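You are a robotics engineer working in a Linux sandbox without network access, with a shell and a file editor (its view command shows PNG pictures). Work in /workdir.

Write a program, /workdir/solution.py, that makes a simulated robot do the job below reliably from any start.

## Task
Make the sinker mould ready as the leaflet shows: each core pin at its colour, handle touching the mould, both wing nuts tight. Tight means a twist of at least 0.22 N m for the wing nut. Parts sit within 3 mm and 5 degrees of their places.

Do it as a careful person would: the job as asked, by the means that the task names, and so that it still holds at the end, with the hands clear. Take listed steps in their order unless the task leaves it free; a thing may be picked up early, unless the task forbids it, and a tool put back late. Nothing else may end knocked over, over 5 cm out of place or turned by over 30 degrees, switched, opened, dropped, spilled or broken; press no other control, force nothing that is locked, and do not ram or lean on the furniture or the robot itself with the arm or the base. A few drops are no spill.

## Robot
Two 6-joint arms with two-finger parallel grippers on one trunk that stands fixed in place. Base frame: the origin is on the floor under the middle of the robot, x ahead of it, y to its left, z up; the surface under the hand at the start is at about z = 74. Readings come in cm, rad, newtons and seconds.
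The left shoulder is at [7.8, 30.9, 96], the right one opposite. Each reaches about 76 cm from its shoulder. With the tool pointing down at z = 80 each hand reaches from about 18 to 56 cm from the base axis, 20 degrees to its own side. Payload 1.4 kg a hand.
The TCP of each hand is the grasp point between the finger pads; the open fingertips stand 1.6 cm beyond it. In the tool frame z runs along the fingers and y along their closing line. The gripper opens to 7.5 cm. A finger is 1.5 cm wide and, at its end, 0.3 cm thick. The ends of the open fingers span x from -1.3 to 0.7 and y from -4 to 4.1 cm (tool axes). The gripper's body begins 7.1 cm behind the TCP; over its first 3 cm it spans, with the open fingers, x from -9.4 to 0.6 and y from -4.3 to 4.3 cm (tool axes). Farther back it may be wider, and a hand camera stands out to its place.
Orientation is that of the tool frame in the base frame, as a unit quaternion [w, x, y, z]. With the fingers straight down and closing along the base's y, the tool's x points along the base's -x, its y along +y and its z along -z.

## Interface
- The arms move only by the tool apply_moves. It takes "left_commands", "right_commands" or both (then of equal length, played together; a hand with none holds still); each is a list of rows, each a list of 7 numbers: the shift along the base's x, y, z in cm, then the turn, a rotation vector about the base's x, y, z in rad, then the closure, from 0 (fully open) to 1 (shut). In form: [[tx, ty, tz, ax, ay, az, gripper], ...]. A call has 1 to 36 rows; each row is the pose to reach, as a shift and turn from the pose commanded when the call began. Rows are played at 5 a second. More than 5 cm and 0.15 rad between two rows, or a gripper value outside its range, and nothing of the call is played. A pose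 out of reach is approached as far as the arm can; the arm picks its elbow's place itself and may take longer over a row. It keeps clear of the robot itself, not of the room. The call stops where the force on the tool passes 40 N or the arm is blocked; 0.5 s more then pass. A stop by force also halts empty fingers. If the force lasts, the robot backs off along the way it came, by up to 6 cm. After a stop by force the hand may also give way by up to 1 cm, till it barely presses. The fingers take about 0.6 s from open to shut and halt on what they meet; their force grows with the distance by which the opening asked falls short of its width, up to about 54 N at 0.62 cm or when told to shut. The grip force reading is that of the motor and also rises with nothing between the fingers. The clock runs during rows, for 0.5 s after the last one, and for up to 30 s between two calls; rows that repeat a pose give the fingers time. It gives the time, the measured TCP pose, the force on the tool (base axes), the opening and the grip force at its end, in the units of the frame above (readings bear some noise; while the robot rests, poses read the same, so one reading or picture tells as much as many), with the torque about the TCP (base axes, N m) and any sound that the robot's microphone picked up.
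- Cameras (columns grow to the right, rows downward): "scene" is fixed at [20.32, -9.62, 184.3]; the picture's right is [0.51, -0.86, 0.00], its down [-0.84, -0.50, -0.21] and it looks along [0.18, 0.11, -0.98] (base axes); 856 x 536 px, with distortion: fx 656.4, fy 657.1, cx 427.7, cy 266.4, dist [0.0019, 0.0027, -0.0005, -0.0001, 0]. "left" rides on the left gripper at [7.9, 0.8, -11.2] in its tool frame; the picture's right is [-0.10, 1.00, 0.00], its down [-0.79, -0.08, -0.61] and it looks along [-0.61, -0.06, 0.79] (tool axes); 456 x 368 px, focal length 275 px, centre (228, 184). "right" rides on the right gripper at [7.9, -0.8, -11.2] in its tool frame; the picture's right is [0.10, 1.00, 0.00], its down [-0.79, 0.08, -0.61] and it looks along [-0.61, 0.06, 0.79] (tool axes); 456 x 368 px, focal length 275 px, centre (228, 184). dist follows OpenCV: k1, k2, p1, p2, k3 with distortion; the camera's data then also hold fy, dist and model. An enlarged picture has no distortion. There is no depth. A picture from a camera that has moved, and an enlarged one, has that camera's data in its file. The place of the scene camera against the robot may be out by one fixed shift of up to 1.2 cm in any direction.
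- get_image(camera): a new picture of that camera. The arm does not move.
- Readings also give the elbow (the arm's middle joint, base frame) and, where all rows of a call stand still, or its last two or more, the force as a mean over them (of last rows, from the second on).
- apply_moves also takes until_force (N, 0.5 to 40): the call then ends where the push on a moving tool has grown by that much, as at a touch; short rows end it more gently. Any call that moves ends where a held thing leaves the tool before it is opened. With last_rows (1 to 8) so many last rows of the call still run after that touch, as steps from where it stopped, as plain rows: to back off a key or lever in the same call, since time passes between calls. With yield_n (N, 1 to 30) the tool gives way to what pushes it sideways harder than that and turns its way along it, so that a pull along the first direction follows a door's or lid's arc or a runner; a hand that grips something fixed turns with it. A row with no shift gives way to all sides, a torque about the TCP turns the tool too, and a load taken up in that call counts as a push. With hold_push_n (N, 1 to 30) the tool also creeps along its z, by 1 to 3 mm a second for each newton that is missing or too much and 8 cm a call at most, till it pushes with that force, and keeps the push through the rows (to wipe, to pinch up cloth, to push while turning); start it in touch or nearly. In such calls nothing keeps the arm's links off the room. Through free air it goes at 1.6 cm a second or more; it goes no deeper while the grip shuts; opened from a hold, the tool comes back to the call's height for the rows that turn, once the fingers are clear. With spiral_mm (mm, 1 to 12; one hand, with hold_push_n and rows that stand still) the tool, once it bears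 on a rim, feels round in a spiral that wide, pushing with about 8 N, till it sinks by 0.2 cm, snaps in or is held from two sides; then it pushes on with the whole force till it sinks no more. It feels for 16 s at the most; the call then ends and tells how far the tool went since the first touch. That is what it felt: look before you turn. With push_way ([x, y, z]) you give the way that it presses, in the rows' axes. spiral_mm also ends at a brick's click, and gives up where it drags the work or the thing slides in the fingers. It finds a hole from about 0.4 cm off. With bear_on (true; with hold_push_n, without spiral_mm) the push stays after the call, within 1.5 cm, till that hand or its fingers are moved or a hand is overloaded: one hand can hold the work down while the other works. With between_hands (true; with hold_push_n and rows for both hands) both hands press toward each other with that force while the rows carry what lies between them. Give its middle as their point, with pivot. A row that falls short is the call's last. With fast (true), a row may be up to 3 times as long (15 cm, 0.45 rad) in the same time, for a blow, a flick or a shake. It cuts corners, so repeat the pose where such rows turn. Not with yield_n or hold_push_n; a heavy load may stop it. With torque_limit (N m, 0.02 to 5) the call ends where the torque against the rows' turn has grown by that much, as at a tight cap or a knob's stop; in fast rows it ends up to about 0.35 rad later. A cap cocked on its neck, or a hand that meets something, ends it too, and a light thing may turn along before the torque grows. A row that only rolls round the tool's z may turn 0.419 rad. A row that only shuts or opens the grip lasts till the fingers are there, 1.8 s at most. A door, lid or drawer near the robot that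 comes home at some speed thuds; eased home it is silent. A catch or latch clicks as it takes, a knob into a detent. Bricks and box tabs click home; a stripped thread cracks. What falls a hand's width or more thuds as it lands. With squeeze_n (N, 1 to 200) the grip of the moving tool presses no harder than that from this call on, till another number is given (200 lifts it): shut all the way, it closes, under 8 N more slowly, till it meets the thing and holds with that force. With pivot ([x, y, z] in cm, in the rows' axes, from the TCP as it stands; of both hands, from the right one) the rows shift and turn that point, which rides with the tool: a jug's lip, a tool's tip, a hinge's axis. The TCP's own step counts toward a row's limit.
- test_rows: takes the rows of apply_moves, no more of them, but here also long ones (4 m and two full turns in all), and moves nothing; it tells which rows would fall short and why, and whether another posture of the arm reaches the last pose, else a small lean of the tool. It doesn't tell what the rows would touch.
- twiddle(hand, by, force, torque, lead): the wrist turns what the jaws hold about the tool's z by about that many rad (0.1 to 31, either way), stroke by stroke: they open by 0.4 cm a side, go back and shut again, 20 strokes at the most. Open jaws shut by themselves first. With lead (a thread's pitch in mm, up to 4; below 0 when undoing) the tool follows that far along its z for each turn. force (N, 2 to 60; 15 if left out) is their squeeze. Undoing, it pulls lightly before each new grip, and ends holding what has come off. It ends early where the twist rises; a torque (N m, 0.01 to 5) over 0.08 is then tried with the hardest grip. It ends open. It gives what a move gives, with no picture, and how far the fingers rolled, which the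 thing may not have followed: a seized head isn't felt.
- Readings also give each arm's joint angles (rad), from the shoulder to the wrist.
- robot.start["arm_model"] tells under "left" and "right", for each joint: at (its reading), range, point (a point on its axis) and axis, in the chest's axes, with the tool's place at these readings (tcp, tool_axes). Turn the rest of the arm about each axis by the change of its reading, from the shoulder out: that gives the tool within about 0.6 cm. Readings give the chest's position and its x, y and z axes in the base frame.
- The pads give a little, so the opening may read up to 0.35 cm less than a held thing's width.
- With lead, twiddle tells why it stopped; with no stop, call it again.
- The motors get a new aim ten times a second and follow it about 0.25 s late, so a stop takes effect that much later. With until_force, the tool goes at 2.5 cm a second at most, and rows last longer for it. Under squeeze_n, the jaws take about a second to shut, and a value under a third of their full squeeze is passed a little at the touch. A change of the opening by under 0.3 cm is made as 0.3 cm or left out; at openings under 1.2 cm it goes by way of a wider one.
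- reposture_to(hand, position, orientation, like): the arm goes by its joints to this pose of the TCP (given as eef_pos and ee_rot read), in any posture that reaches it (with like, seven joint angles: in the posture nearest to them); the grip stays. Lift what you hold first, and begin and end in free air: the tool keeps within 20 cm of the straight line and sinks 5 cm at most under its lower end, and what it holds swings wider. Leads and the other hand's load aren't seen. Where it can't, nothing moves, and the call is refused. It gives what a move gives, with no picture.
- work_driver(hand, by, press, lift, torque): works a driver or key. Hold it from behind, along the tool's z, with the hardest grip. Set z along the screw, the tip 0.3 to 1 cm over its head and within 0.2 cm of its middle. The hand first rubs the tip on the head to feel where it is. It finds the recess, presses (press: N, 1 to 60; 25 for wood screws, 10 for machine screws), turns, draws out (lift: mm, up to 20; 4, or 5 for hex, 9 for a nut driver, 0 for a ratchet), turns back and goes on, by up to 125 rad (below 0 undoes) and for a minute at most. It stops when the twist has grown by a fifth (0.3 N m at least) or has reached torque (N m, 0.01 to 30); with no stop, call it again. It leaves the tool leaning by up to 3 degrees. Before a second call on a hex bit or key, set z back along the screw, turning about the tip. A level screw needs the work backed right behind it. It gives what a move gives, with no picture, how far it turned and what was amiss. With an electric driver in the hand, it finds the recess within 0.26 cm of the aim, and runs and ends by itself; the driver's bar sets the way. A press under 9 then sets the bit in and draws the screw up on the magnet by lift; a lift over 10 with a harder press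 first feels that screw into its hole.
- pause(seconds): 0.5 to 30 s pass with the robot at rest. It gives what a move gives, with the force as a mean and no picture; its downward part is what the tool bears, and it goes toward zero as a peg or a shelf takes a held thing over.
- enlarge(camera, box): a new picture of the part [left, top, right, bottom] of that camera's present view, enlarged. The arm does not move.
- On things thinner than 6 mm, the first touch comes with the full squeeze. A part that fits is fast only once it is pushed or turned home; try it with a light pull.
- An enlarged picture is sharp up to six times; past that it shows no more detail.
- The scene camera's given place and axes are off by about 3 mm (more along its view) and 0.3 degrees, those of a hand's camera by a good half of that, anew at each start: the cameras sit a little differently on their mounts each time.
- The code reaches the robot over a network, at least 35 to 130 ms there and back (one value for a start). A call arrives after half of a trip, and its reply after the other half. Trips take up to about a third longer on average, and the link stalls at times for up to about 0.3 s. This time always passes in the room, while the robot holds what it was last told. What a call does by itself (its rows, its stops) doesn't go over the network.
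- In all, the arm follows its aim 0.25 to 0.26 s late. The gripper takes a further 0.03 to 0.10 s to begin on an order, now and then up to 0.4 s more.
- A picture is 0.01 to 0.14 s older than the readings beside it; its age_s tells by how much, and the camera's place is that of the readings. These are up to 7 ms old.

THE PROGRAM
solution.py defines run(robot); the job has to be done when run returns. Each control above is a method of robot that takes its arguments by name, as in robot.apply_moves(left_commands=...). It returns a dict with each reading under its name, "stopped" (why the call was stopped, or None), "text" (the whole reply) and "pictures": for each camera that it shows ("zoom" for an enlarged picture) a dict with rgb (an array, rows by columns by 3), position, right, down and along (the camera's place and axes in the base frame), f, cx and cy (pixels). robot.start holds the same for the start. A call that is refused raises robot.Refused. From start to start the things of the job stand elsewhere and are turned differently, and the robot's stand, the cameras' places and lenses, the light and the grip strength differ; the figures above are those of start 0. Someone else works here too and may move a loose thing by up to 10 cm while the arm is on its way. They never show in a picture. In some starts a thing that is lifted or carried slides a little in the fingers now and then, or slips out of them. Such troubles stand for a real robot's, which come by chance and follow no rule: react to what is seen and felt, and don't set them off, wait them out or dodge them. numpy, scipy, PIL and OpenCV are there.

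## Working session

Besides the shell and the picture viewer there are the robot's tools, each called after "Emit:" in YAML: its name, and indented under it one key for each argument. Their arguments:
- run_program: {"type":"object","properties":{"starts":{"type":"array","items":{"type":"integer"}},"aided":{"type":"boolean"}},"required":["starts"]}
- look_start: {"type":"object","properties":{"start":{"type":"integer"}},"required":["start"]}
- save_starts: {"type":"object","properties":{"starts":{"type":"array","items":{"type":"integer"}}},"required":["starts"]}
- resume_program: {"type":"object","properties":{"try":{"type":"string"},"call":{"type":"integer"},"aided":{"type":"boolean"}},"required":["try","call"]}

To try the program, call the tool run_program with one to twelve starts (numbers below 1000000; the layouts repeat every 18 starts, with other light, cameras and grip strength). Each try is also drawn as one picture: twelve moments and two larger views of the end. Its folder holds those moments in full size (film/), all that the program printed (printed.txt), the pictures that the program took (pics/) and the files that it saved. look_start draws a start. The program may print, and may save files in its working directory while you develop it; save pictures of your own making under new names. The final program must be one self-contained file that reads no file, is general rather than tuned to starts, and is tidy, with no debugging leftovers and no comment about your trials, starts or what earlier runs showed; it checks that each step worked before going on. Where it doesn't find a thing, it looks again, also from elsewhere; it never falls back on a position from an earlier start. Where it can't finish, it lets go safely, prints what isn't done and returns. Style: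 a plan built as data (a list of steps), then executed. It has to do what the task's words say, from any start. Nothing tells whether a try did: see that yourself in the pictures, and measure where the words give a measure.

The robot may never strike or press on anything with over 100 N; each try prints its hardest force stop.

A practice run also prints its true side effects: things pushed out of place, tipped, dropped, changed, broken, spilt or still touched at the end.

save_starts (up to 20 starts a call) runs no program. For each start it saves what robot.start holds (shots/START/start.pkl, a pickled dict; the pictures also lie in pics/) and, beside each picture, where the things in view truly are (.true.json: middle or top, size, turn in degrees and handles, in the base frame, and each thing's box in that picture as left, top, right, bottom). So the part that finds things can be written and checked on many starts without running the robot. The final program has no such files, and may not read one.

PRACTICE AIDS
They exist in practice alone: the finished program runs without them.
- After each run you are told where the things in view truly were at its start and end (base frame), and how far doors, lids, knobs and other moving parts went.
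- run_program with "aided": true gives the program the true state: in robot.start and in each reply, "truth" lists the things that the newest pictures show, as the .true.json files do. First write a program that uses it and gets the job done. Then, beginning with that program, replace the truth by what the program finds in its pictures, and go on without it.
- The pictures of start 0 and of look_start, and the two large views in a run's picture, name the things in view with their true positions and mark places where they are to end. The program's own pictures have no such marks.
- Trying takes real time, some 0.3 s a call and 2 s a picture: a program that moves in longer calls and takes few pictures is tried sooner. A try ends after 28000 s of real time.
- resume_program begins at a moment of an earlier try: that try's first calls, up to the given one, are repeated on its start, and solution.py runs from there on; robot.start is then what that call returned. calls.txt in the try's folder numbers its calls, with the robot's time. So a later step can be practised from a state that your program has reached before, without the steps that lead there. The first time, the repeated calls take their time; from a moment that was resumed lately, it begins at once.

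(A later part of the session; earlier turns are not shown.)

View /tmp/m.png

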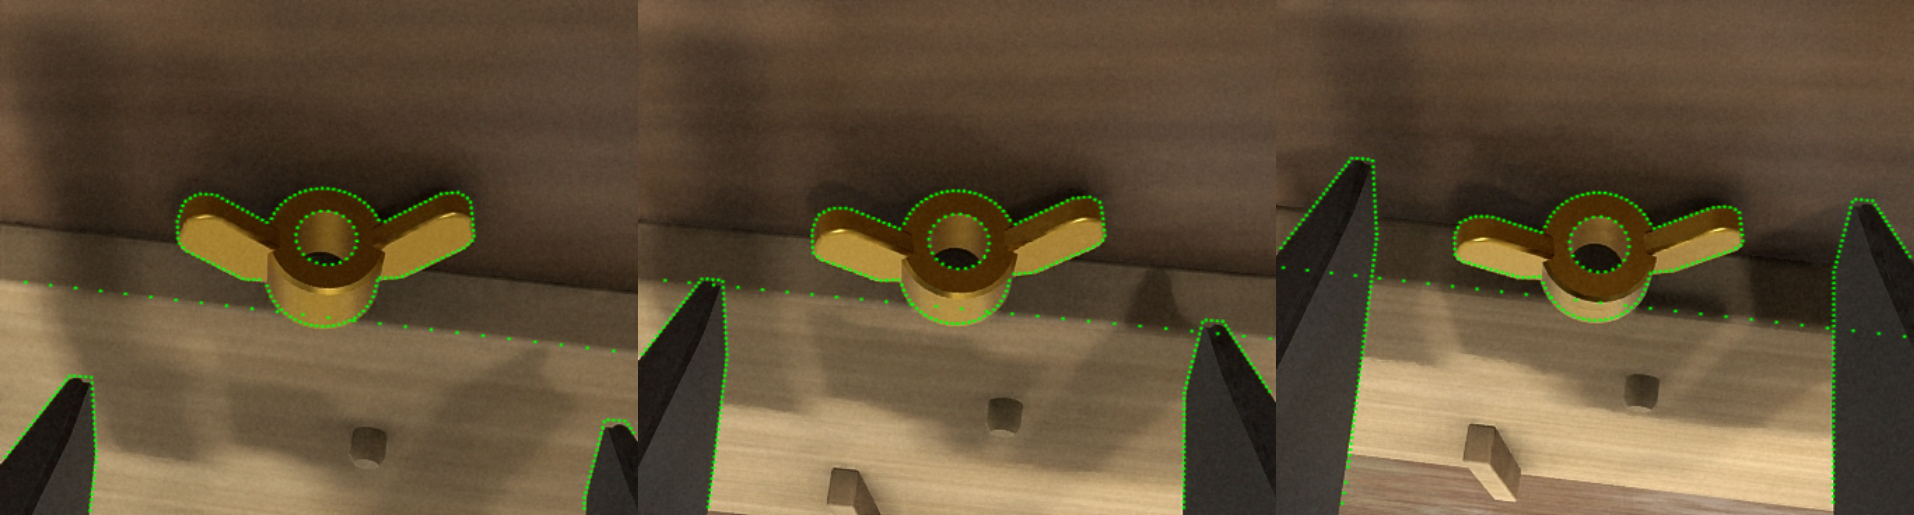

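```bash
cd /workdir/dev; wc -l p*.py xr.py; cat p90_hands.py
```

```text
    17 p00_head.py
    88 p10_geom.py
    57 p20_arm.py
   253 p30_vision.py
   150 p40_shapes.py
   310 p50_cell.py
   221 p60_find.py
   273 p70_parts.py
   407 p80_work.py
   282 p90_hands.py
   110 p92_nuts.py
    91 p93_slide.py
   306 p95_job.py
    12 pc.py
     9 pl.py
    47 pm.py
    54 xr.py
  2687 total
# ---------------------------------------------------------------- picking up and putting down

SLIP = spread_of((0.3, 0.03, 0.3), (1.5, 9, 3))
PRESS = 12.0


class Hands(Bench):
    """Moves parts about."""

    def __init__(self, robot):
        super().__init__(robot)
        self.span, self.wobble = 0.0, None

    def free_spots(self, part):
        """Up to three places on the table with room for the part and the fingers: in the middle and to each side."""
        grid = np.array([(x, y, TABLE) for x in range(28, 44, 2) for y in range(-36, 37, 3)], float)
        room = min(part.shape.radius + 3.5, 9)
        for shape, T in self.obstacles(part):
            grid = grid[shape.distances(T, grid + 0.5 * EZ, room) >= room]
        return [min(grid, key=lambda spot: norm(spot[:2] - (32, y))) for y in (0, 18, -18) if len(grid)]

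    def plan_route(self, name, seats):
        """The loose part of this name that is easiest to bring to one of the seats, and its route."""
        arms, best = list(self.arms.values()), (None, None)
        for stops in (0, 1, 2):
            for part in self.loose(name) if best[1] is None or (stops == 1 and best[1].cost > STOP + 2) else []:
                bound = best[1].cost if best[1] else math.inf
                route = best_route(arms, part.kind, part.T, seats, self.free_spots(part), self.obstacles(part), stops, bound)
                best = (part, route) if route else best
        if best[1] is None:
            raise Trouble('neither arm can bring the %s to its place' % name)
        return best

    def fetch(self, name, seats):
        """Takes up a part of this name so that it can be brought to one of the seats, and gives that move.

        On the way the part may be put on the table, to be stood up or left to the other arm."""
        for _ in range(4):
            if not self.loose(name):
                self.hunt(name, self.last_seen, 1)
            if not self.loose(name):
                raise Trouble('a %s could not be found' % name)
            part, route = self.plan_route(name, seats)
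            self.pick(part, route.move)
            if route.stop is None:
                return route.move
            self.set_down(route.move.arm, route.move.goal, route.move.release, route.stop)
        raise Trouble('the %s does not lie as it should' % name)

    def grasp(self, part, move):
        """Shuts the fingers on the part as the move says."""
        arm, held = move.arm, inv(move.pick) @ part.T
        out = way_out(move.pick)
        clear = (apply(part.T, part.shape.points) @ out).max() - (apply(move.pick, arm.gripper()[0].points) @ out).min() + 0.4
        arm.closure = 1 - move.opening / JAWS
        self.travel(arm, shifted(move.pick, max(HOVER, clear + 1) * out))
        for height in (clear, 0.25, 0):
            self.look(arm)
            if not self.observe(arm, part, 0.9 if height == clear else 0.3):
                self.refind(part)
                raise Trouble('the %s is not where it was' % part.name)
            target = part.T @ inv(held)
            if clearance(target, move.opening, self.obstacles(part)) < -0.25:
                raise Trouble('there is no room for the fingers at the %s' % part.name)
            if height:
                arm.line_to(shifted(target, height * out), 0.8)
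            if height != 0.25:
                arm.settle(shifted(target, height * out), (0, 0, 1), 0.1, 0.3 if height else 0.1, 2.5)
        arm.grip(0)
        if not -0.45 < arm.width - move.width < 0.25:
            width = arm.width
            self.let_go(arm, move.opening)
            part.spread = part.spread + spread_of(0.3, 10)
            raise Trouble('the fingers closed to %.1f cm on the %s' % (width, part.name))
        self.holding, self.held, self.span = part, self.gripped(inv(arm.tool()) @ part.T, held), move.width
        self.wobble = spread_of((0.08, 0.03, 0.08), (1, 3, 2))

    def pick(self, part, move):
        arm = move.arm
        self.grasp(part, move)
        arm.payload = part.kind.mass
        arm.line_to(shifted(arm.tool(), HOVER * EZ), 0.7, free=False)
        self.look(arm)
        self.check_hold(arm)

    @staticmethod
    def gripped(before, planned):
        """Where the closing fingers bring a part: it keeps its place along their faces."""
        miss = gap(before, planned)
        return nudge(planned, miss * (1, 0, 1, 0, 1, 0))

    def check_hold(self, arm):
        """Measures how the part sits in the hand."""
        part, tool = self.holding, arm.tool()
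        part.put(part.anchor, tool @ self.held, part.spread)
        if arm.width < 0.4 * self.span:
            raise Trouble('the %s has left the fingers' % part.name)
        view, others = self.close_up(arm, part)[0].moved(arm.eye()), [(shape, inv(tool) @ T) for shape, T in self.in_view(arm, part)]
        firm = sight(view, others, part.shape, self.held, self.wobble + spread_of(0.01, 0.2))
        slid = sight(view, others, part.shape, self.held, self.wobble + SLIP, 0.8)
        seen = slid if slid.quality > firm.quality + 0.08 else firm
        if seen.quality < 0.25:
            raise Trouble('the %s has shifted in the fingers' % part.name)
        sightline = unit(apply(self.held, part.shape.solids[0].middle) - arm.eye()[:3, 3])
        if seen is firm and part.shape.radius < 3:  # The size of a small part tells its distance worse than the grasp did.
            seen = seen._replace(T=shifted(seen.T, sightline * (sightline @ gap(self.held, seen.T)[:3])))
        self.held, self.wobble = seen.T, seen.spread

    def let_go(self, arm, opening):
        """Opens the fingers and draws them off."""
        if self.holding:
            T = arm.tool() @ self.held
            self.holding.put(self.nearest_fixture(T[:3, 3]), T, spread_of(0.25, 6))
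        self.holding, arm.payload = None, 0.0
        arm.aim_here()
        arm.grip(opening)
        arm.line_to(shifted(arm.tool(), HOVER * way_out(arm.tool())), 0.8, free=False)
        arm.resync()

    def set_down(self, arm, goal, opening, stop):
        """Puts the part on the table at a goal frame, and sees whether it comes to lie at the stop."""
        part = self.holding
        self.travel(arm, shifted(goal @ inv(self.held), 2 * EZ))
        self.look(arm)
        self.check_hold(arm)
        target = shifted(goal @ inv(self.held), 0.2 * EZ)
        arm.line_to(shifted(target, 0.2 * EZ), 0.5)
        arm.settle(target, self.held[:3, 3], 0.4, 0.15, 2)
        arm.feel(1.5)
        stop = shifted(stop, ((arm.tool() @ self.held)[:3, 3] - goal[:3, 3]) * (1, 1, 0))
        self.let_go(arm, opening + 0.8)
        part.put(part.anchor, stop, spread_of((0.5, 0.5, 0.1), (3, 3, 12)))
        self.look(arm)
        if not self.observe(arm, part, 1.2):
            self.refind(part)

    def put_aside(self, arm):
        """Gets rid of the part in the hand, on a free piece of the table."""
        part, kind = self.holding, self.holding.kind
        for rest in kind.rests:
            for spot in sorted(self.free_spots(part), key=lambda spot: norm(spot - shoulder(arm.hand))):
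                goals = set_downs(kind, rest, spot, arm.tool() @ self.held, self.held)
                _, goal, opening = placings(arm, self.held, goals, self.span, self.obstacles())
                if goal is not None:
                    return self.set_down(arm, goal, opening, at_rest(kind, rest, goal, spot))
        goal = standing(part.shape, DOWN @ self.held[:3, :3], self.free_spots(part)[0])
        self.set_down(arm, goal, self.span + 1.4, goal)

    def comes_up(self, arm):
        """Lifts the part in the hand, unless it is on a seat or a stud. If it is caught, the hand goes back. Tells whether it came."""
        start, (x, y, z) = arm.tool(), self.placed(arm)[:3, 3]
        axes = [vec(0, 0, 0)] if self.holding.name == 'top' else STUDS.values()
        if self.holding.home or (z < STUD_TOP - 0.2 and any(norm(axis[:2] - (x, y)) < 0.4 for axis in axes)):
            return False
        arm.line_to(shifted(start, HOVER * EZ), 0.5, free=False)
        if arm.tool()[2, 3] > start[2, 3] + 1:
            return True
        arm.line_to(start, 0.5, free=False)
        return False

    def free_hand(self, arm, patience):
        """Empties the hand: on the table while there is patience and the part comes along, else where it is."""
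        if self.holding and arm.width > 0.4 * self.span and patience and self.comes_up(arm):
            arm.resync()
            self.put_aside(arm)
        else:
            self.let_go(arm, max(arm.width + 1.4 * (arm.closure == 1), (1 - arm.closure) * JAWS))

    def recover(self):
        """Brings the hand clear and empty after trouble, and finds the part that it held."""
        part = self.holding
        for patience in (2, 1, 0) if self.active else ():
            with contextlib.suppress(Trouble):
                self.free_hand(self.active, patience)
                break
        if part in self.parts:
            with contextlib.suppress(Trouble):
                self.refind(part)

    # Work at the mould. Frames and points are in the mould's frame here.

    def placed(self, arm):
        """The held part's frame."""
        return inv(self.mould.T) @ arm.tool() @ self.held

    def watch(self, arm, point):
        """Measures the mould round one of its points, and the part in the hand. Tells whether the mould showed."""
        seen = self.look(arm, (apply(self.mould.T, point), 9))
        self.check_hold(arm)
        return self.mould in seen

    def align(self, arm, goal, point, height, across, turn):
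        """Brings the part so high over its goal that lowering the shoulder will land it there.

        point is the point at which that counts most; across (cm) and turn (degrees) are the tolerances."""
        pulses = blind = 0
        for _ in range(5):
            blind = 0 if self.watch(arm, point) else blind + 1
            if blind > 2:
                raise Trouble('the mould is not where it was')
            tip = apply(self.held @ inv(goal), point)
            way = arm.descent(tip)
            target = shifted(self.mould.T @ goal @ inv(self.held), way * height / way[2])
            miss = gap(target, arm.tool())
            if norm(miss[:3]) > 1.1 or miss[2] > 0.5 * height or pulses == 8:
                arm.line_to(shifted(target, 0.4 * EZ), 0.6, free=miss[2] < 0)
            pulses = arm.settle(target, tip, across, 0.16, turn, way)
            if norm(miss[:3]) < 0.4 and not pulses:
                return

    def touched(self, arm, point, sunk):
        """The part has come down on a surface that it seems to be so far under: it must be nearer to the camera."""
        sightline = unit(apply(inv(arm.tool()) @ self.mould.T, point) - arm.eye()[:3, 3])
        rise = -(arm.tool()[:3, :3] @ sightline)[2]
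        self.held = shifted(self.held, sightline * float(np.clip(-sunk * rise / (rise ** 2 + 0.01), -0.5, 0.5)))

    def lower(self, arm, top, bottom):
        """Lets the part come down to a height at which it may touch, and wiggles it on toward a lower one."""
        for force in (2, 3, 4):
            arm.feel(force)
            if self.placed(arm)[2, 3] < top + 0.15:
                break
        start = self.placed(arm)
        for _ in range(4):
            before = self.placed(arm)
            if before[2, 3] < bottom or norm(gap(before, start)[:2]) > 0.35:
                return
            arm.feel(2, 2.5)
            if before[2, 3] - self.placed(arm)[2, 3] < 0.1:
                return

    def engage(self, arm, entry, point, depth, approach):
        """Lowers the part from its entry pose into a hole or over a stud, by depth or more."""
        for attempt in range(10):
            aside = 0.07 * (attempt > 2) * vec(math.cos(2.4 * attempt), math.sin(2.4 * attempt), 0)
            self.align(arm, shifted(entry, aside), point + aside, *approach)
            with contextlib.suppress(Stopped):
                self.lower(arm, entry[2, 3], entry[2, 3] - depth)
            self.watch(arm, point)
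            miss = apply(self.placed(arm) @ inv(entry), point) - point
            sunk = entry[2, 3] - self.placed(arm)[2, 3]
            if sunk > depth - 0.15 and norm(miss[:2]) < 0.45:
                return
            if norm(miss[:2]) < 0.45:
                self.touched(arm, point, sunk)
            else:
                arm.line_to(shifted(arm.tool(), (max(sunk, 0) + 0.8) * EZ), 0.6, free=False)
        raise Trouble('the %s would not go on' % self.holding.name)

    def sink(self, arm, goal):
        """Lowers the top on its studs till it is at its goal or goes no farther, bearing it rearward past the pins' handles."""
        for _ in range(8):
            left = self.placed(arm)[2, 3] - goal[2, 3]
            if left < 0.15:
                return
            arm.line_to(self.mould.T @ shifted(goal, vec(0, 0.5, max(0.0, left - 0.7))) @ inv(self.held), 0.2, free=False)
            if self.placed(arm)[2, 3] - goal[2, 3] > left - 0.15:
                arm.push(self.mould.T[:3, :3] @ vec(0, 4, -1))
                arm.feel(3, 2)
                if self.placed(arm)[2, 3] - goal[2, 3] > left - 0.15:
                    return

    def press(self, point):
        """Presses down on a point of the top with the shut fingertips; at the front also rearward, off the pins' handles."""
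        at = apply(self.mould.T, point)
        options = [(arm, tool_for(at, spin[:3, 1], rad(lean), 0)) for arm in self.arms.values() for spin in SPINS for lean in range(0, 47, 9)]
        cost, arm, T = min(((strain(arm, T) + (arm is not self.active) + abs(inverse(arm.hand, T)[0][5]), arm, T) for arm, T in options
                            if clearance(shifted(T, 0.6 * EZ), 0, self.obstacles()) > 0.3), key=lambda option: option[0])
        if cost == math.inf:
            raise Trouble('neither arm can press there')
        arm.closure = 1.0
        self.travel(arm, shifted(T, 2.5 * EZ))
        self.look(arm)
        arm.line_to(shifted(T, apply(self.mould.T, point) - at + 0.5 * EZ), 0.5)
        with contextlib.suppress(Stopped):
            arm.feel(PRESS / 3)
            arm.push(self.mould.T[:3, :3] @ vec(0, max(0.0, -2.5 * point[1]), -PRESS))
            arm.rock(self.mould.T[:3, 0] * PRESS / 2)
        arm.aim_here()
        arm.line_to(shifted(arm.tool(), HOVER * EZ), 0.8, free=False)
        arm.resync()
        return arm
```

```bash
cd /workdir/dev; cat p50_cell.py
```

```text
# ---------------------------------------------------------------- arms and their calibration

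LOWEST = np.radians([-100, -60, -70, -130, -80, -114])
HIGHEST = np.radians([100, 100, 80, -8, 80, 114])
SPARE = rad(3.5)
STIFFNESS = vec(80, 80, 80, 10, 10, 10)
FRICTION = np.radians([0.9, 1.75, 1.0, 0.72, 0.85, 0.68])
PULSE_GAIN = vec(1.0, 0.9, 0.65, 0.62, 0.65, 0.61)
PULSE_SCATTER = np.radians([0.08, 0.15, 0.2, 0.12, 0.07, 0.08])
BACKLASH = np.radians([0.15, 0.04, 0, 0.08, 0.15, 0.18])
SAG = np.radians([0, 0.07, 0.2, 0.4, 0, 0])
WANDER = rad(0.06)
JAWS, HEAVY = 7.5, 0.2


class Trouble(Exception):
    """A step did not come off."""


class Stopped(Trouble):
    """The robot ended a move early."""


class Belief:
    """A Kalman filter over the errors of both arms and the places of the fixtures."""

    def __init__(self):
        self.x, self.P = np.zeros(0), np.zeros((0, 0))

    def add(self, values, sigma):
        n = len(self.x)
        self.x, self.P = np.r_[self.x, values], np.pad(self.P, (0, len(values)))
        self.P[n:, n:] = np.diag(np.square(sigma))
        return slice(n, len(self.x))

    def fade(self, part, keep, sigma):
        self.x[part] *= keep
        self.P[part] *= keep
        self.P[:, part] *= keep
        self.loosen(part, sigma * math.sqrt(1 - keep ** 2))

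    def loosen(self, part, sigma):
        self.P[part, part] += np.eye(part.stop - part.start) * np.square(sigma)

    def update(self, model, fitted):
        """model() gives where a thing should appear and how that moves with the state; fitted is where it did."""
        soften = np.linalg.inv(np.eye(6) + fitted.information @ spread_of(0.012, 0.04))
        H, pull, before = soften @ fitted.information, soften @ fitted.pull, self.x.copy()
        for _ in range(3):
            T, A = model()
            gain = self.P @ A.T @ np.linalg.inv(np.eye(6) + H @ A @ self.P @ A.T)
            self.x = before + gain @ (H @ (gap(fitted.T, T) + A @ (self.x - before)) + pull)
        P = self.P - gain @ H @ A @ self.P
        self.P = (P + P.T) / 2


def carried(offset):
    """Takes the nudge of a frame to that of a frame fixed to it at this offset."""
    A = np.eye(6)
    A[:3, 3:] = np.cross(np.eye(3), offset).T
    return A


def turned_by(R):
    return np.kron(np.eye(2), R[:3, :3])


class Arm:
    def __init__(self, robot, belief, hand):
        self.robot, self.belief, self.hand = robot, belief, hand
        self.offset = belief.add(np.zeros(6), np.full(6, rad(2.2)))
        self.sag = belief.add(SAG, 0.4 * SAG + 1e-6)
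        self.local = belief.add(np.zeros(6), np.full(6, WANDER))
        self.mount = belief.add(np.zeros(6), [0.18] * 3 + [rad(0.3)] * 3)
        self.closure, self.payload, self.slack = 0.0, 0.0, np.zeros(6)
        self.threshold, self.drag = np.array([FRICTION, FRICTION]), 0.7 * np.array([FRICTION, FRICTION])
        self.q = self.aim = None
        self.read(robot.start)
        picture = robot.start['pictures'][hand]
        U, _, V = np.linalg.svd(np.array([picture['right'], picture['down'], picture['along']]).T)
        self.lens = inv(forward(hand, self.q)[0]) @ frame(picture['position'], U @ V)

    # What the readings say.

    def read(self, reply):
        hand, s = self.hand, SIDE[self.hand]
        j, (w, x, y, z) = reply[hand + '_joint angles'], reply[hand + '_ee_rot']
        q = vec(-s * j[0], j[1], j[3] - math.pi / 2, j[4] - math.pi / 2, s * (j[5] - math.pi / 2), -s * j[6])
        T = frame(reply[hand + '_eef_pos'], Rotation.from_quat([x, y, z, w]).as_matrix())
        J, weight = jacobian(hand, q), 1 / np.repeat([0.005, 0.0008], 3) ** 2
        q = q + np.linalg.solve(J.T @ (J * weight[:, None]) + np.eye(6) / 0.0004 ** 2, J.T @ (weight * gap(T, forward(hand, q)[0])))
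        if self.q is not None:
            step = q - self.q
            self.slack = np.clip(self.slack - step, -BACKLASH, BACKLASH)
            self.belief.fade(self.local, math.exp(-math.sqrt(norm(step) / 0.2)), WANDER)
            self.belief.loosen(self.offset, rad(0.02) * math.sqrt(norm(step)))
        self.q, self.width, self.load = q, reply[hand + '_gripper_width'], gravity(hand, q, self.payload)
        self.force, self.torque, self.reply = vec(*reply[hand + '_force']), vec(*reply[hand + '_wrist_torque']), reply
        return reply

    def error(self, load=None):
        x = self.belief.x
        return x[self.offset] + x[self.sag] * (self.load if load is None else load) + x[self.local]

    def tool(self):
        """Where the tool truly is."""
        return forward(self.hand, self.q + self.error() + self.slack)[0]

    def joints_for(self, T):
        """The joint readings at which the tool truly is at T."""
        q = inverse(self.hand, T)[0]
        return q - self.error(gravity(self.hand, q, self.payload))

    def eye(self):
        """The camera in the tool frame."""
        return nudge(self.lens, self.belief.x[self.mount])

    def camera(self):
        return self.tool() @ self.eye()

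    def camera_slope(self):
        """The camera's frame, and its nudge for a change of the belief."""
        tool, A = self.tool(), np.zeros((6, len(self.belief.x)))
        camera = tool @ self.eye()
        J = carried(camera[:3, 3] - tool[:3, 3]) @ jacobian(self.hand, self.q + self.error())
        A[:, self.offset], A[:, self.sag], A[:, self.local], A[:, self.mount] = J, J * self.load, J, turned_by(tool)
        return camera, A

    # Pictures.

    def picture(self):
        self.wide = View(self.robot.get_image(camera=self.hand)['pictures'][self.hand], self.camera())
        return self.wide

    def zoom(self, at, size):
        """An enlarged picture that spans size cm round a point."""
        view = self.wide.moved(self.camera())
        half = view.size * np.clip(size * view.f / norm(at - view.camera[:3, 3]) / view.size[1], 1 / 6, 0.8) / 2
        middle = np.clip(view.project(at), half, view.size - half)
        reply = self.robot.enlarge(camera=self.hand, box=[int(round(v)) for v in (*(middle - half), *(middle + half))])
        return View(reply['pictures']['zoom'], self.camera())

    def gripper(self):
        return make_gripper(round(self.width, 2)), self.tool()

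    def check_mount(self, view):
        """Corrects the camera's place on the hand from where the fingers show."""
        shape, eye = self.gripper()[0], self.eye()
        view = view.moved(eye)

        def model():
            A = np.zeros((6, len(self.belief.x)))
            A[:, self.mount] = -carried(-eye[:3, 3])
            return eye @ inv(self.eye()), A

        A = model()[1]
        fitted = fit([view], shape, np.eye(4), A @ self.belief.P @ A.T + spread_of(0.02, 0.05), start=slide(view, shape, np.eye(4), 8)[0])
        if fitted.quality > 0.6:
            self.belief.update(model, fitted._replace(information=fitted.information / 4, pull=fitted.pull / 4))

    # Motion.

    def offset_for(self, force, torque=(0, 0, 0), q=None):
        """How far the joints are aimed past their places for the tool to exert a force (N) and a torque (N m)."""
        return jacobian(self.hand, self.q if q is None else q).T @ np.r_[np.asarray(force) / 100, torque] / STIFFNESS

    def holding(self, q):
        """The aim that leaves the joints at rest at q."""
        return q + self.offset_for(EZ * 9.81 * self.payload, q=q) if self.payload else q

    def order(self, control, **arguments):
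        try:
            return self.read(control(**arguments))
        except self.robot.Refused as refusal:
            raise Trouble('the robot refused a move: %s' % refusal) from None

    def resync(self):
        """Sets the robot's commanded pose, which can't be read, to a known one. The hand must be in free air."""
        aim = np.clip(self.holding(self.q), LOWEST, HIGHEST)
        T = forward(self.hand, aim)[0]
        x, y, z, w = Rotation.from_matrix(T[:3, :3]).as_quat()
        self.order(self.robot.reposture_to, hand=self.hand, position=T[:3, 3].tolist(), orientation=[w, x, y, z])
        self.aim = aim

    def aim_here(self):
        """Takes the strain off the joints."""
        self.play([self.holding(self.q)])

    def spaced(self, path, shift, turn):
        """The joint angles that follow the path's first, with more put between where a step is longer than so."""
        steps = []
        for a, b in zip(path, path[1:]):
            way = gap(forward(self.hand, b)[0], forward(self.hand, a)[0])
            n = int(max(norm(way[:3]) / shift, norm(way[3:]) / turn, abs(b - a).max() / turn)) + 1
            steps += [a + (b - a) * (i + 1) / n for i in range(n)]
        return steps

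    def play(self, aims, **options):
        """Plays joint aims as rows. After a stop the commanded pose is taken to be where the arm is."""
        aims = np.clip(aims, LOWEST - SPARE, HIGHEST + SPARE)
        aims = self.spaced([self.aim, *aims], *((4.5, 0.14) if options else (14, 0.42)))
        for first in range(0, len(aims), 36):
            origin, part = forward(self.hand, self.aim)[0], aims[first:first + 36]
            rows = [[*gap(forward(self.hand, aim)[0], origin).tolist(), float(self.closure)] for aim in part]
            reply = self.order(self.robot.apply_moves, **{self.hand + '_commands': rows}, fast=not options, **options)
            self.aim = self.q if reply['stopped'] else part[-1]
            if reply['stopped']:
                raise Stopped(reply['stopped'])
            if 'out of reach' in reply['text']:
                self.resync()
                raise Stopped('the %s arm fell short of its pose' % self.hand)

    def follow(self, path, free=True, **options):
        """Goes through joint angles, leading each joint by its friction, which it learns while it is free."""
        aims, last = [], self.q
        for q in path:
            pace = np.clip((q - last) / rad(0.25), -1, 1)
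            way = (pace > 0).astype(int)
            aims.append(self.holding(q) + pace * self.drag[way, range(6)])
            last = q
        self.play(aims + [aims[-1]] * 2 + [self.holding(last)], **options)
        if free:
            self.drag[way, range(6)] += 0.3 * pace * np.clip(last - self.q, -rad(0.6), rad(0.6))
            self.drag = np.clip(self.drag, 0, 1.5 * FRICTION)

    def line_to(self, T, pace=1.2, free=True):
        """A straight move of the tool."""
        start = self.tool()
        way = gap(T, start)
        n = int(max(norm(way[:3]) / pace, norm(way[3:]) / (0.05 * pace))) + 1
        self.follow([self.joints_for(nudge(start, way * (i + 1) / n)) for i in range(n)], free)

    def swing_to(self, *frames):
        """A move by the joints through these tool frames, slower with a heavy thing."""
        pace = 0.5 if self.payload > HEAVY else 1.0
        path = [self.q] + self.spaced([self.q] + [self.joints_for(T) for T in frames], 3.5 * pace, 0.13 * pace)
        self.follow(path[1:-1] + [0.3 * path[-2] + 0.7 * path[-1], path[-1]])

    def pulse(self, step):
        """Makes the joints slip by small steps, and learns how much of a push that takes."""
        before, moving, way = self.q, abs(step) > 1e-6, (step > 0).astype(int)
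        push = np.sign(step) * (self.threshold[way, range(6)] + np.minimum(abs(step) / PULSE_GAIN, abs(step) + rad(0.8)))
        self.play([self.holding(before) + push * moving] * 2 + [self.holding(before + step)])
        short = np.clip((step - (self.q - before)) * np.sign(step), -rad(0.4), rad(0.4))
        self.threshold[way, range(6)] += 0.35 * short * moving
        self.threshold = np.clip(self.threshold, 0.45 * FRICTION, 1.6 * FRICTION)

    def descent(self, point):
        """The way a point of the tool goes when the shoulder alone lowers the arm."""
        tool, axes = forward(self.hand, self.q + self.error())
        return unit(np.cross(axes[1][1], apply(tool, point) - axes[1][0]))

    def settle(self, T, point=(0, 0, 0), across=0.1, along=0.2, turn=1.5, way=EZ, tries=8):
        """Pulses till a point of the tool is where T puts it, within tolerances across and along a way (cm) and in
        its turn (degrees). Tells how many pulses that took."""
        scale = np.diag(1 / np.r_[across, across, along, np.ones(3) * np.radians(turn)])
        scale[:3, :3] = scale[:3, :3] @ turn_between(way, EZ * np.sign(way[2]))
        for attempt in range(tries + 1):
            tool = self.tool()
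            miss = scale @ np.r_[apply(T, point) - apply(tool, point), gap(T, tool)[3:]]
            if max(norm(miss[:2]), abs(miss[2:]).max()) < 1 or attempt == tries:
                return attempt
            J = scale @ carried(tool[:3, :3] @ vec(*point)) @ jacobian(self.hand, self.q + self.error())
            size, options = (J ** 2).sum(0), []
            for use in itertools.product((0, 1), repeat=6):
                K = J * use
                step = np.linalg.solve(K.T @ K + np.diag(0.002 * size + 100), K.T @ miss)
                scatter = size @ (use * (PULSE_SCATTER + 0.1 * abs(step)) ** 2)
                options.append((norm(miss - K @ step) ** 2 + scatter + 1e3 * (not any(use)), step))
            step = min(options, key=lambda option: option[0])[1]
            self.pulse(step + (np.sign(step) * BACKLASH + self.slack) * (abs(step) > 1e-6))

    def feel(self, force, sweep=0.0):
        """Bears down lightly (N), while the wrist wiggles round by up to sweep degrees."""
        base, push = self.holding(self.q), self.offset_for(-EZ * force)
        aims = [base + push * t + vec(0, self.drag[1, 1], 0, 0, 0, 0) for t in (0.3, 0.6, 1, 1)]
        for k in range(30 if sweep else 0):
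            way = vec(0, 0, 0, math.cos(k * math.pi / 3), math.sin(k * math.pi / 3), 0)
            swing = way * rad(sweep) * min(1, k / 12) + np.clip(3 * way, -1, 1) * self.drag.mean(0)
            aims.append(aims[3] + swing * min(1, (30 - k) / 14))
        self.play(aims + [aims[3]] * 2)

    def haul(self, way):
        """A level move against an unknown load, with a force that grows for as long as the tool lags."""
        start, ahead, force, gone = self.tool(), unit(way), 0.0, 0.0
        for _ in range(int(norm(way)) + 12):
            if gone > norm(way) - 0.4 or force > 28:
                break
            goal = min(gone + 1.2, norm(way))
            q = self.joints_for(shifted(start, goal * ahead))
            aim = q + self.offset_for(force * ahead, q=q) + np.clip((q - self.q) / rad(0.25), -1, 1) * self.drag.mean(0)
            self.play([self.aim + (aim - self.aim) * t for t in (0.35, 0.7, 1, 1)])
            gone = ahead @ gap(self.tool(), start)[:3]
            force += 3 * (goal - gone)
        self.play([(self.aim + self.q) / 2, self.q])

    def push(self, force, torque=(0, 0, 0)):
        """Builds up a force (N) and a torque (N m) with the tool."""
        base, push = self.holding(self.q), self.offset_for(force, torque)
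        base = base + np.sign(push) * self.drag.mean(0) * (abs(push) > rad(0.1))
        self.play([base + push * t for t in (0.2, 0.4, 0.6, 0.8, 1, 1, 1)])

    def rock(self, sway):
        """Adds a force (N) to and fro to that which the tool exerts, to ease what friction holds."""
        base = self.aim
        self.play([base + self.offset_for(sway * way) for way in (0.5, 1, 1, -1, -1) + (1, 1, -1, -1) * 4] + [base] * 2)

    def grip(self, width):
        self.closure = float(np.clip(1 - width / JAWS, 0, 1))
        self.play([self.aim] * 3)
```

```bash
cd /workdir/dev; cat p70_parts.py; cat xr.py; cat resume.txt
```

```text
# ---------------------------------------------------------------- loose parts and how to hold them

FLIP = frame(R=rot(EX * math.pi))
SPINS = [frame(R=rot(EZ * a)) for a in np.radians(np.arange(0, 360, 15))]
HUB, TIPS = 1.66, 4.12
PAINTS = {'red': vec(1, -1.5, 0.5, 0, 0), 'yellow': BRASS, 'blue': vec(-1, 0, 1, 0, 0)}

# A pinch: the point between the pads and the closing direction in the part's frame, the width there,
# the depths to which the fingertips may pass that point, and a cost.
Pinch = namedtuple('Pinch', 'point closing width depths cost')
# A kind of part. alike are the turns that leave it the same. rests are its poses on a level surface, the one in
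# which it is fitted first; it finds its way to them from as far off as sway (degrees). leans are other poses.
# It is fitted with one of its pinches; the makeshifts only serve to bring it to the table.
Kind = namedtuple('Kind', 'name shape look mass alike rests sway pinches makeshifts leans', defaults=[[], []])


def all_round(point, width, depths):
    return [Pinch(vec(*point), S[:3, 1], width, depths, 0) for S in SPINS]


def resting(shape, tilt, roll=0.0):
    """The shape's pose on a level surface at z = 0, tipped about its x axis and rolled about its z (degrees)."""
    R = rot(EX * rad(tilt)) @ rot(EZ * rad(roll))
    return frame((0, 0, -(shape.points @ R[2]).min()), R)


def top_pinches():
    pinches = []
    for slant in np.radians([0, 8, -8, 14, -14, 19, -19, 24, -24, 29, -29, 34, -34]):
        c, s = math.cos(slant), abs(math.sin(slant))
        depth = abs(2.8 * s - 0.7 * c) + 0.5 if slant else 0.55
        cost = 0.6 + 3 * abs(abs(slant) - rad(14)) if slant else 0
        pinches += across((0, 0, 0.7), rot(EX * slant)[:, 1], 5.6 * c + 1.4 * s, (depth,), cost)
    return pinches


def across(point, closing, width, depths, cost):
    """A pinch, with the hand either way round."""
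    return [Pinch(vec(*point), way * closing, width, depths, cost) for way in (-1, 1)]


def nut_kind():
    hub = [pinch for a in (0, 12, -12, 24, -24) for pinch in across((0, 0, 0.65), rot(EZ * rad(a))[:, 1], HUB, (0.55,), abs(a) / 60)]
    tips = [pinch for a in (0, 8, -8) for pinch in across((0, 0, 1.27), rot(EZ * rad(a))[:, 0], TIPS, (0.9, 0.65, 0.42), 1 + abs(a) / 10)]
    wings = [pinch for x in (-1.75, 1.75) for pinch in across((x, 0, 1.4), EY, 0.32, (0.6,), 3)]
    faces = [pinch for y in (-0.62, 0.62) for pinch in across((0, y, 0.54), EZ, 1.08, (0.38, 0.17), 3)]
    rests = [resting(NUT, *turns) for turns in ((0, 0), (90, 0), (90, 20), (90, -20), (128, 0))]
    leans = [resting(NUT, tilt, roll) for tilt in (22, 45, 68, 110, 150, 180) for roll in range(0, 180, 30)]
    return Kind('nut', NUT, BRASS, 0.02, SPINS[::12], rests, 28, hub, tips + wings + faces, leans)


SPOOL = SPINS + [FLIP @ spin for spin in SPINS]
KINDS = {
    'dowel': Kind('dowel', DOWEL, BRASS, 0.02, SPOOL, [resting(DOWEL, 0), resting(DOWEL, 90)], 8,
                  all_round((0, 0, 0.85), 1.0, (0.7, 0.42)) + all_round((0, 0, -0.85), 1.0, (0.7, 0.42)), across((0, 0, 0), EZ, 2.8, (0.42,), 3)),
    'washer': Kind('washer', WASHER, ANY, 0.01, SPOOL, [resting(WASHER, 0)], 20, all_round((0, 0, 0), 2.2, (0.6, 0.42, 0.2))),
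    'nut': nut_kind(),
    'top': Kind('top', TOP, GREY, 0.54, SPINS[:1], [resting(TOP, 0)], 0, top_pinches()),
    **{colour + ' pin': Kind('pin', shape, PAINTS[colour], 0.01, SPINS, [resting(shape, 93)], 4, all_round((0, 0, -1.35), 1.44, (0.65, 0.45)))
       for colour, shape in PINS.items()}}

# The spans of close-ups. That of the washer is wide enough for the two edges of its chamfer to merge.
CLOSE_UPS = {name: 10 if name == 'washer' else 2 * kind.shape.radius + 2.5 for name, kind in KINDS.items()}
STOCK = {name: 1 if name == 'top' else 2 for name in KINDS}


class Part:
    """A loose thing. Its pose is kept against a fixture's, so that it follows corrections of that."""

    def __init__(self, name, anchor, T, spread):
        self.name, self.kind, self.shape, self.home = name, KINDS[name], KINDS[name].shape, False
        self.put(anchor, T, spread)

    def put(self, anchor, T, spread):
        self.anchor, self.local, self.spread = anchor, inv(anchor.T) @ T, spread

    @property
    def T(self):
        return self.anchor.T @ self.local

    def middle(self):
        return apply(self.T, self.shape.solids[0].middle)


Sighting = namedtuple('Sighting', 'T spread quality count')


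def sight(view, others, shape, T, spread, reach=0.0):
    """Fits a part in a view, looking for it up to reach cm to the side."""
    start = None
    if reach:
        pixels = reach * view.f / norm(T[:3, 3] - view.camera[:3, 3])
        start = slide(view, shape, T, pixels, others, max(1.0, pixels / 16))[0]
    fitted = fit([view], shape, T, spread, others, (10, 6, 4, 3, 3), start, 0.4 if shape.radius < 10 else 0.05)
    return Sighting(fitted.T, np.linalg.inv(np.linalg.inv(spread) + fitted.information), fitted.quality, fitted.count)


def righting(kind, rest, T):
    """The least turn that tips a part from its pose T into a pose of rest."""
    ups = np.array([T[:3, :3] @ alike[:3, :3] @ rest[2, :3] for alike in kind.alike])
    return rotvec(turn_between(ups[ups[:, 2].argmax()], EZ))


def standing(shape, R, spot):
    """The shape, turned so, with its lowest point at the height of a spot and its middle over it."""
    return frame(spot - np.r_[R[:2, :3] @ shape.solids[0].middle, (shape.points @ R[2, :3]).min()], R)


def at_rest(kind, rest, T, spot):
    """The pose in which a part comes to rest at a spot from its pose T."""
    return standing(kind.shape, rot(righting(kind, rest, T)) @ T[:3, :3], spot)


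def likely_poses(kind, at):
    """Poses in which a part may lie with its middle over a point of a level surface."""
    return [standing(kind.shape, spin @ rest, at) for rest in kind.rests + kind.leans
            for spin in SPINS[:1 if abs(rest[2, 2]) > 0.99 and kind.alike is SPOOL else None]]


def tool_for(point, closing, lean, depth):
    """The tool frame that holds a point between the pads, leaning about the closing direction.

    The lowest corner of the fingertips passes the point by depth."""
    down = unit(closing * closing[2] - EZ)
    z = rot(-closing * lean) @ down
    s, c = abs(math.sin(lean)), math.cos(lean)
    x = max(0.0, FINGER_FRONT - depth / (s + c)) * min(1.0, abs(lean) / rad(20))
    in_tool = vec(math.copysign(x, lean), 0, FINGER[0, 0] - (depth - (FINGER_FRONT - x) * s) / c)
    R = np.array([np.cross(closing, z), closing, z]).T
    return frame(point - R @ in_tool, R)


def way_out(T):
    """The steepest way up that leads along the fingers' faces."""
    return unit(EZ - T[:3, 1] * T[2, 1])


def strain(arm, T):
    """How awkward a tool frame is for the arm; infinite where it can't take it."""
    q = inverse(arm.hand, T)[0]
    if q[2] < rad(-62):
        return math.inf
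    q = q - arm.error()
    if (q < LOWEST + 0.05).any() or (q > HIGHEST - 0.02).any() or q[2] < rad(-55):
        return math.inf
    return (max(0, -25 - deg(q[2])) / 17) ** 2 + (tilt_of(T @ FLIP) / rad(35)) ** 2 + (q[5] / rad(110)) ** 4 + (q[4] / rad(50)) ** 2


def clearance(T, width, things, floor=TABLE):
    """The least distance of the hand from the table and from (shape, frame) pairs."""
    skin = gripper_skin(round(width, 1))
    P = apply(T, skin[:, :3])
    least = P[:, 2] - floor
    low = P[:, 2] < TABLE + 9
    for shape, at in things:
        if norm(at[:3, 3] - T[:3, 3]) < shape.radius + 16:
            least[low] = np.minimum(least[low], shape.distances(at, P[low]))
    return float((least - skin[:, 3]).min())


def crowding(T, width, things, spare):
    """The cost of the hand's nearness to things, and the opening to use: the widest that has as much room."""
    options = []
    for extra in spare:
        opening = min(width + extra, JAWS)
        room = clearance(T, opening, things)
        options.append((math.inf if room < -0.04 else 3 * max(0.0, 0.4 - room) + 0.4 * (spare[0] - extra), opening))
        if room > 0.4:
            break
    return min(options)


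Move = namedtuple('Move', 'cost arm pick width opening goal release')
HOVER = 3.5
SNUG = 9.0  # The cost of a grasp in which a small error to the side lands a finger on something.


def placings(arm, held, goals, width, things):
    """The best of the (frame, cost) goals for a part held so (its frame in the tool's): cost, goal, opening to let go."""
    ranked = []
    for i, (goal, cost) in enumerate(goals):
        T = goal @ inv(held)
        cost += strain(arm, T) + max(0.0, deg(tilt_of(T @ FLIP)) - 38) / 3 if T[2, 2] < -0.55 else math.inf
        if cost < math.inf and strain(arm, shifted(T, 0.6 * HOVER * EZ)) < math.inf:
            ranked.append((cost, i, T))
    best = (math.inf, None, None)
    for cost, i, T in sorted(ranked, key=lambda r: r[:2]):
        if cost >= best[0]:
            break
        crowd, opening = crowding(T, width, things, (1.4, 0.8))
        middle = goals[i][0][:3, 3]
        sightline = middle + np.outer(np.arange(2, 6, 0.4), unit(apply(T, arm.eye()[:3, 3]) - middle))
        crowd += 2 * max(0.0, 0.6 - min(shape.distances(at, sightline).min() for shape, at in things))
        if cost + crowd < best[0]:
            best = (cost + crowd, goals[i][0], opening)
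    return best


def blindness(arm, held):
    """The cost of holding the top so that it hides the mould's front from the hand's camera."""
    _, y, z = apply(inv(held), arm.eye()[:3, 3])
    return 15 * max(0.0, (y + 2.8) / (z - TOP_THICK) - 0.3)


def best_move(arms, kind, pose, goals, things, bound=math.inf, firm=False):
    """The cheapest way for one of the arms to take a part from its pose to a goal.

    goals gives the (frame, cost) pairs for a way of holding the part."""
    picks = []
    for pinch in kind.pinches + kind.makeshifts * (not firm):
        closing = pose[:3, :3] @ pinch.closing
        if abs(closing[2]) > 0.65:
            continue
        for lean in np.radians([-42, -35, -25, -12, 0, 8, 16, 24, 30, 36, 42, 46]):
            for rank, depth in enumerate(pinch.depths):
                T = tool_for(apply(pose, pinch.point), closing, lean, depth)
                for arm in arms:
                    cost = strain(arm, T) + pinch.cost + 0.5 * rank
                    if cost < bound and T[2, 2] < -0.6:
                        picks.append((cost, len(picks), arm, T, pinch))
    best, known = None, {}
    for cost, _, arm, T, pinch in sorted(picks, key=lambda p: p[:2]):
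        if cost >= bound:
            break
        held = inv(T) @ pose
        key = (arm.hand, pinch.width, *np.round(held[:3, :3] if kind.name == 'top' else held[:3, 2], 2).ravel(), *np.round(held[:3, 3], 1))
        if key not in known:
            known[key] = placings(arm, held, goals(held), pinch.width, things), held
        cost += known[key][0][0] + (blindness(arm, held) if firm and kind.name == 'top' else 0)
        if cost >= bound or strain(arm, shifted(T, HOVER * way_out(T))) == math.inf:
            continue
        if clearance(T, pinch.width + 0.2, [(kind.shape, pose)], 0) < -0.02:
            continue
        crowd, opening = crowding(T, pinch.width, things, (2.4, 1.7, 1.1))
        if cost + crowd < bound and any(clearance(shifted(T, 0.2 * spin[:3, 0]), opening, things) < -0.06 for spin in SPINS[::6]):
            crowd += SNUG
        if cost + crowd < bound:
            (_, goal, release), like = known[key]
            bound = cost + crowd
            best = Move(bound, arm, T, pinch.width, opening, goal @ inv(like) @ held, release)
    return best


def set_downs(kind, rest, spot, seat, held):
    """The (frame, cost) goals from which a part that is held so comes to a rest at a spot, the liker its seat the better."""
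    tip, goals = righting(kind, rest, DOWN @ held[:3, :3]), []
    for sway in {min(norm(tip), rad(kind.sway) * share) for share in (0, 0.5, 1)}:
        R = rot(tip - unit(tip) * sway) @ DOWN @ held[:3, :3]
        for spin in SPINS:
            pose = standing(kind.shape, spin[:3, :3] @ R, spot)
            axis = 0 if kind.name == 'top' else 2
            askew = 1 - pose[:3, axis] @ seat[:3, axis] if kind.name in ('top', 'pin') else 0
            goals.append((pose, 4 * askew + 1.2 * (sway / rad(kind.sway + 1)) ** 2))
    return goals


Route = namedtuple('Route', 'cost move stop')
STOP = 4.0


def best_route(arms, kind, pose, seats, spots, things, stops, bound=math.inf):
    """The cheapest way to one of the (frame, cost) seats with up to so many stops on the table: its cost and first move,
    and the pose in which the part lies after that if it is a stop."""
    move = best_move(arms, kind, pose, lambda held: seats, things, bound, firm=True)
    best = move and Route(move.cost, move, None)
    for spot in spots if 0 < stops <= len(kind.rests) else []:
        bound, rest = best.cost if best else bound, kind.rests[stops - 1]
        move = best_move(arms, kind, pose, functools.partial(set_downs, kind, rest, spot, seats[0][0]), things, bound - STOP - 1)
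        if move:
            stop = at_rest(kind, rest, move.goal, spot)
            onward = best_route(arms, kind, stop, seats, spots, things, stops - 1, bound - STOP - move.cost)
            best = Route(move.cost + STOP + onward.cost, move, stop) if onward else best
    return best
exec(open('/workdir/dev/common.py').read())
print=log
def trace(cls,name,after=lambda s,r,*a:'',before=None):
    f=getattr(cls,name)
    def g(s,*a,**k):
        if before:log('>',name,before(s,*a))
        t=time.process_time()
        try:r=f(s,*a,**k)
        except Trouble as e:log('X',name,repr(e));raise
        log('<',name,after(s,r,*a),'cpu %.0f'%(time.process_time()-t) if time.process_time()-t>3 else '');return r
    setattr(cls,name,g)
def key(p):return p.name.split()[0]
def held(s,arm):return f"{where(s,arm)} {[t for t in tru(key(s.holding)) if norm(vec(*t[0])-s.placed(arm)[:3,3])<3.5]}" if s.holding else ''
def pose(p):return p and f'{p.name} {p.middle().round(1)} tilt {deg(tilt_of(p.T)):.0f} yaw {deg(yaw_of(p.T)):.0f}'
trace(Job,'plan_route',lambda s,r,*a:f'{pose(r[0])} {mv(r[1].move)} goal lean {deg(tilt_of(r[1].move.goal@inv(r[0].T)@r[1].move.pick@FLIP)):.0f} stop {None if r[1].stop is None else r[1].stop[:3,3]}')
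trace(Job,'pick',lambda s,r,p,m:f'w {m.arm.width} held {s.held[:3,3]} vs plan {gap(s.held,inv(m.pick)@STATE["pT"])}',lambda s,p,m:STATE.update(pT=p.T) or '')
trace(Job,'align',lambda s,r,arm,*a:held(s,arm))
trace(Job,'touched',lambda s,r,arm,pt,sunk:f'sunk {sunk:.2f} '+held(s,arm))
trace(Job,'engage',lambda s,r,arm,*a:held(s,arm))
trace(Job,'sink',lambda s,r,arm,*a:held(s,arm))
trace(Job,'set_down',lambda s,r,*a:[pose(p) for p in s.parts if not p.home and p.middle()[0]<45 and p.middle()[2]<75.6 and abs(p.middle()[1])<28])
trace(Job,'press',lambda s,r,*a:tru('top'))
trace(Job,'miss',lambda s,r,arm,p:f'{p.name} {None if r is None else "GONE" if r is GONE else str(r[:3])+str(np.degrees(r[3:]).round(1))} {[t for t in tru(key(p)) if norm(vec(*t[0])-p.local[:3,3])<2.2]}')
trace(Job,'take_hold',lambda s,r,w,n,e:f'{w.arm.hand} {deg(r):.0f} deg lean {deg(tilt_of(w.arm.tool()@FLIP)):.0f} w {w.arm.width} z {n.local[2,3]:.2f} yaw {deg(yaw_of(n.local))%180:.0f} {[t for t in tru("nut") if t[0][0]*n.local[0,3]>0]}')
trace(Job,'turn_nut',lambda s,r,a,*x:f'{r} T {a.torque} {tru("nut") if r else ""}')
trace(Job,'take_stock',lambda s,r:f'{r}\n   '+'\n   '.join(pose(p) for p in s.parts if 'pin' not in p.name))
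trace(Job,'drag',lambda s,r,arm,f,pt,way,play:f'{arm.hand} {f.name} {pt} {way} play {play:.1f} lean {deg(tilt_of(arm.tool()@FLIP)):.0f} -> {f.T[:2,3]} {deg(yaw_of(f.T)):.0f} F {arm.force}')
trace(Job,'find_leaflet',lambda s,r:f'{apply(inv(s.mould.T),s.leaflet[:3,3])} {deg(yaw_of(inv(s.mould.T)@s.leaflet)):.0f}')
trace(Job,'check_fixtures',lambda s,r,F:f'{F[0].T[:2,3]} {deg(yaw_of(F[0].T)):.1f} {[(t["centre"],t["yaw"]) for t in STATE["truth"] if F[0].name in t["name"] and "top" not in t["name"]]}')
for n in('comes_up','recover','put_aside','mend','locate','move_aside','refind'):
    if hasattr(Job,n):trace(Job,n,lambda s,r,*a:r)
_unc=Job.clear_mould
def uncover(s,step):
    if not s.holding:save(s,'before '+step.title)
    return _unc(s,step)
Job.clear_mould=uncover
_run,_Job,_stock=run,Job,Job.take_stock
def take_stock(s):
    if not getattr(s,'colours',None):s.colours=_stock(s)
    return s.colours
Job.take_stock=take_stock
def run(robot):
    global Job
    hook(robot)
    if robot.start['time_s']>0:
        B=load(robot,_Job,'/workdir/runs/'+open('/workdir/dev/resume.txt').read().strip())
        class M(type):
            def __call__(c,r):return B
        Job=M('Job',(_Job,),{})
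    try:_run(robot)
    except Exception:builtins.print(traceback.format_exc()[-300:]);log(traceback.format_exc())
    finish();LOG.flush()
    L=open('log.txt').read().split('\n');builtins.print('\n'.join([l[:150] for l in L if '] X ' in l][:0]+[l[:150] for l in L[-2:]]))
trace(Job,'regrip',lambda s,r,p,*a:f'{p.name} {r} {tru(key(p))}')
043_start108/ck797.pkl
```

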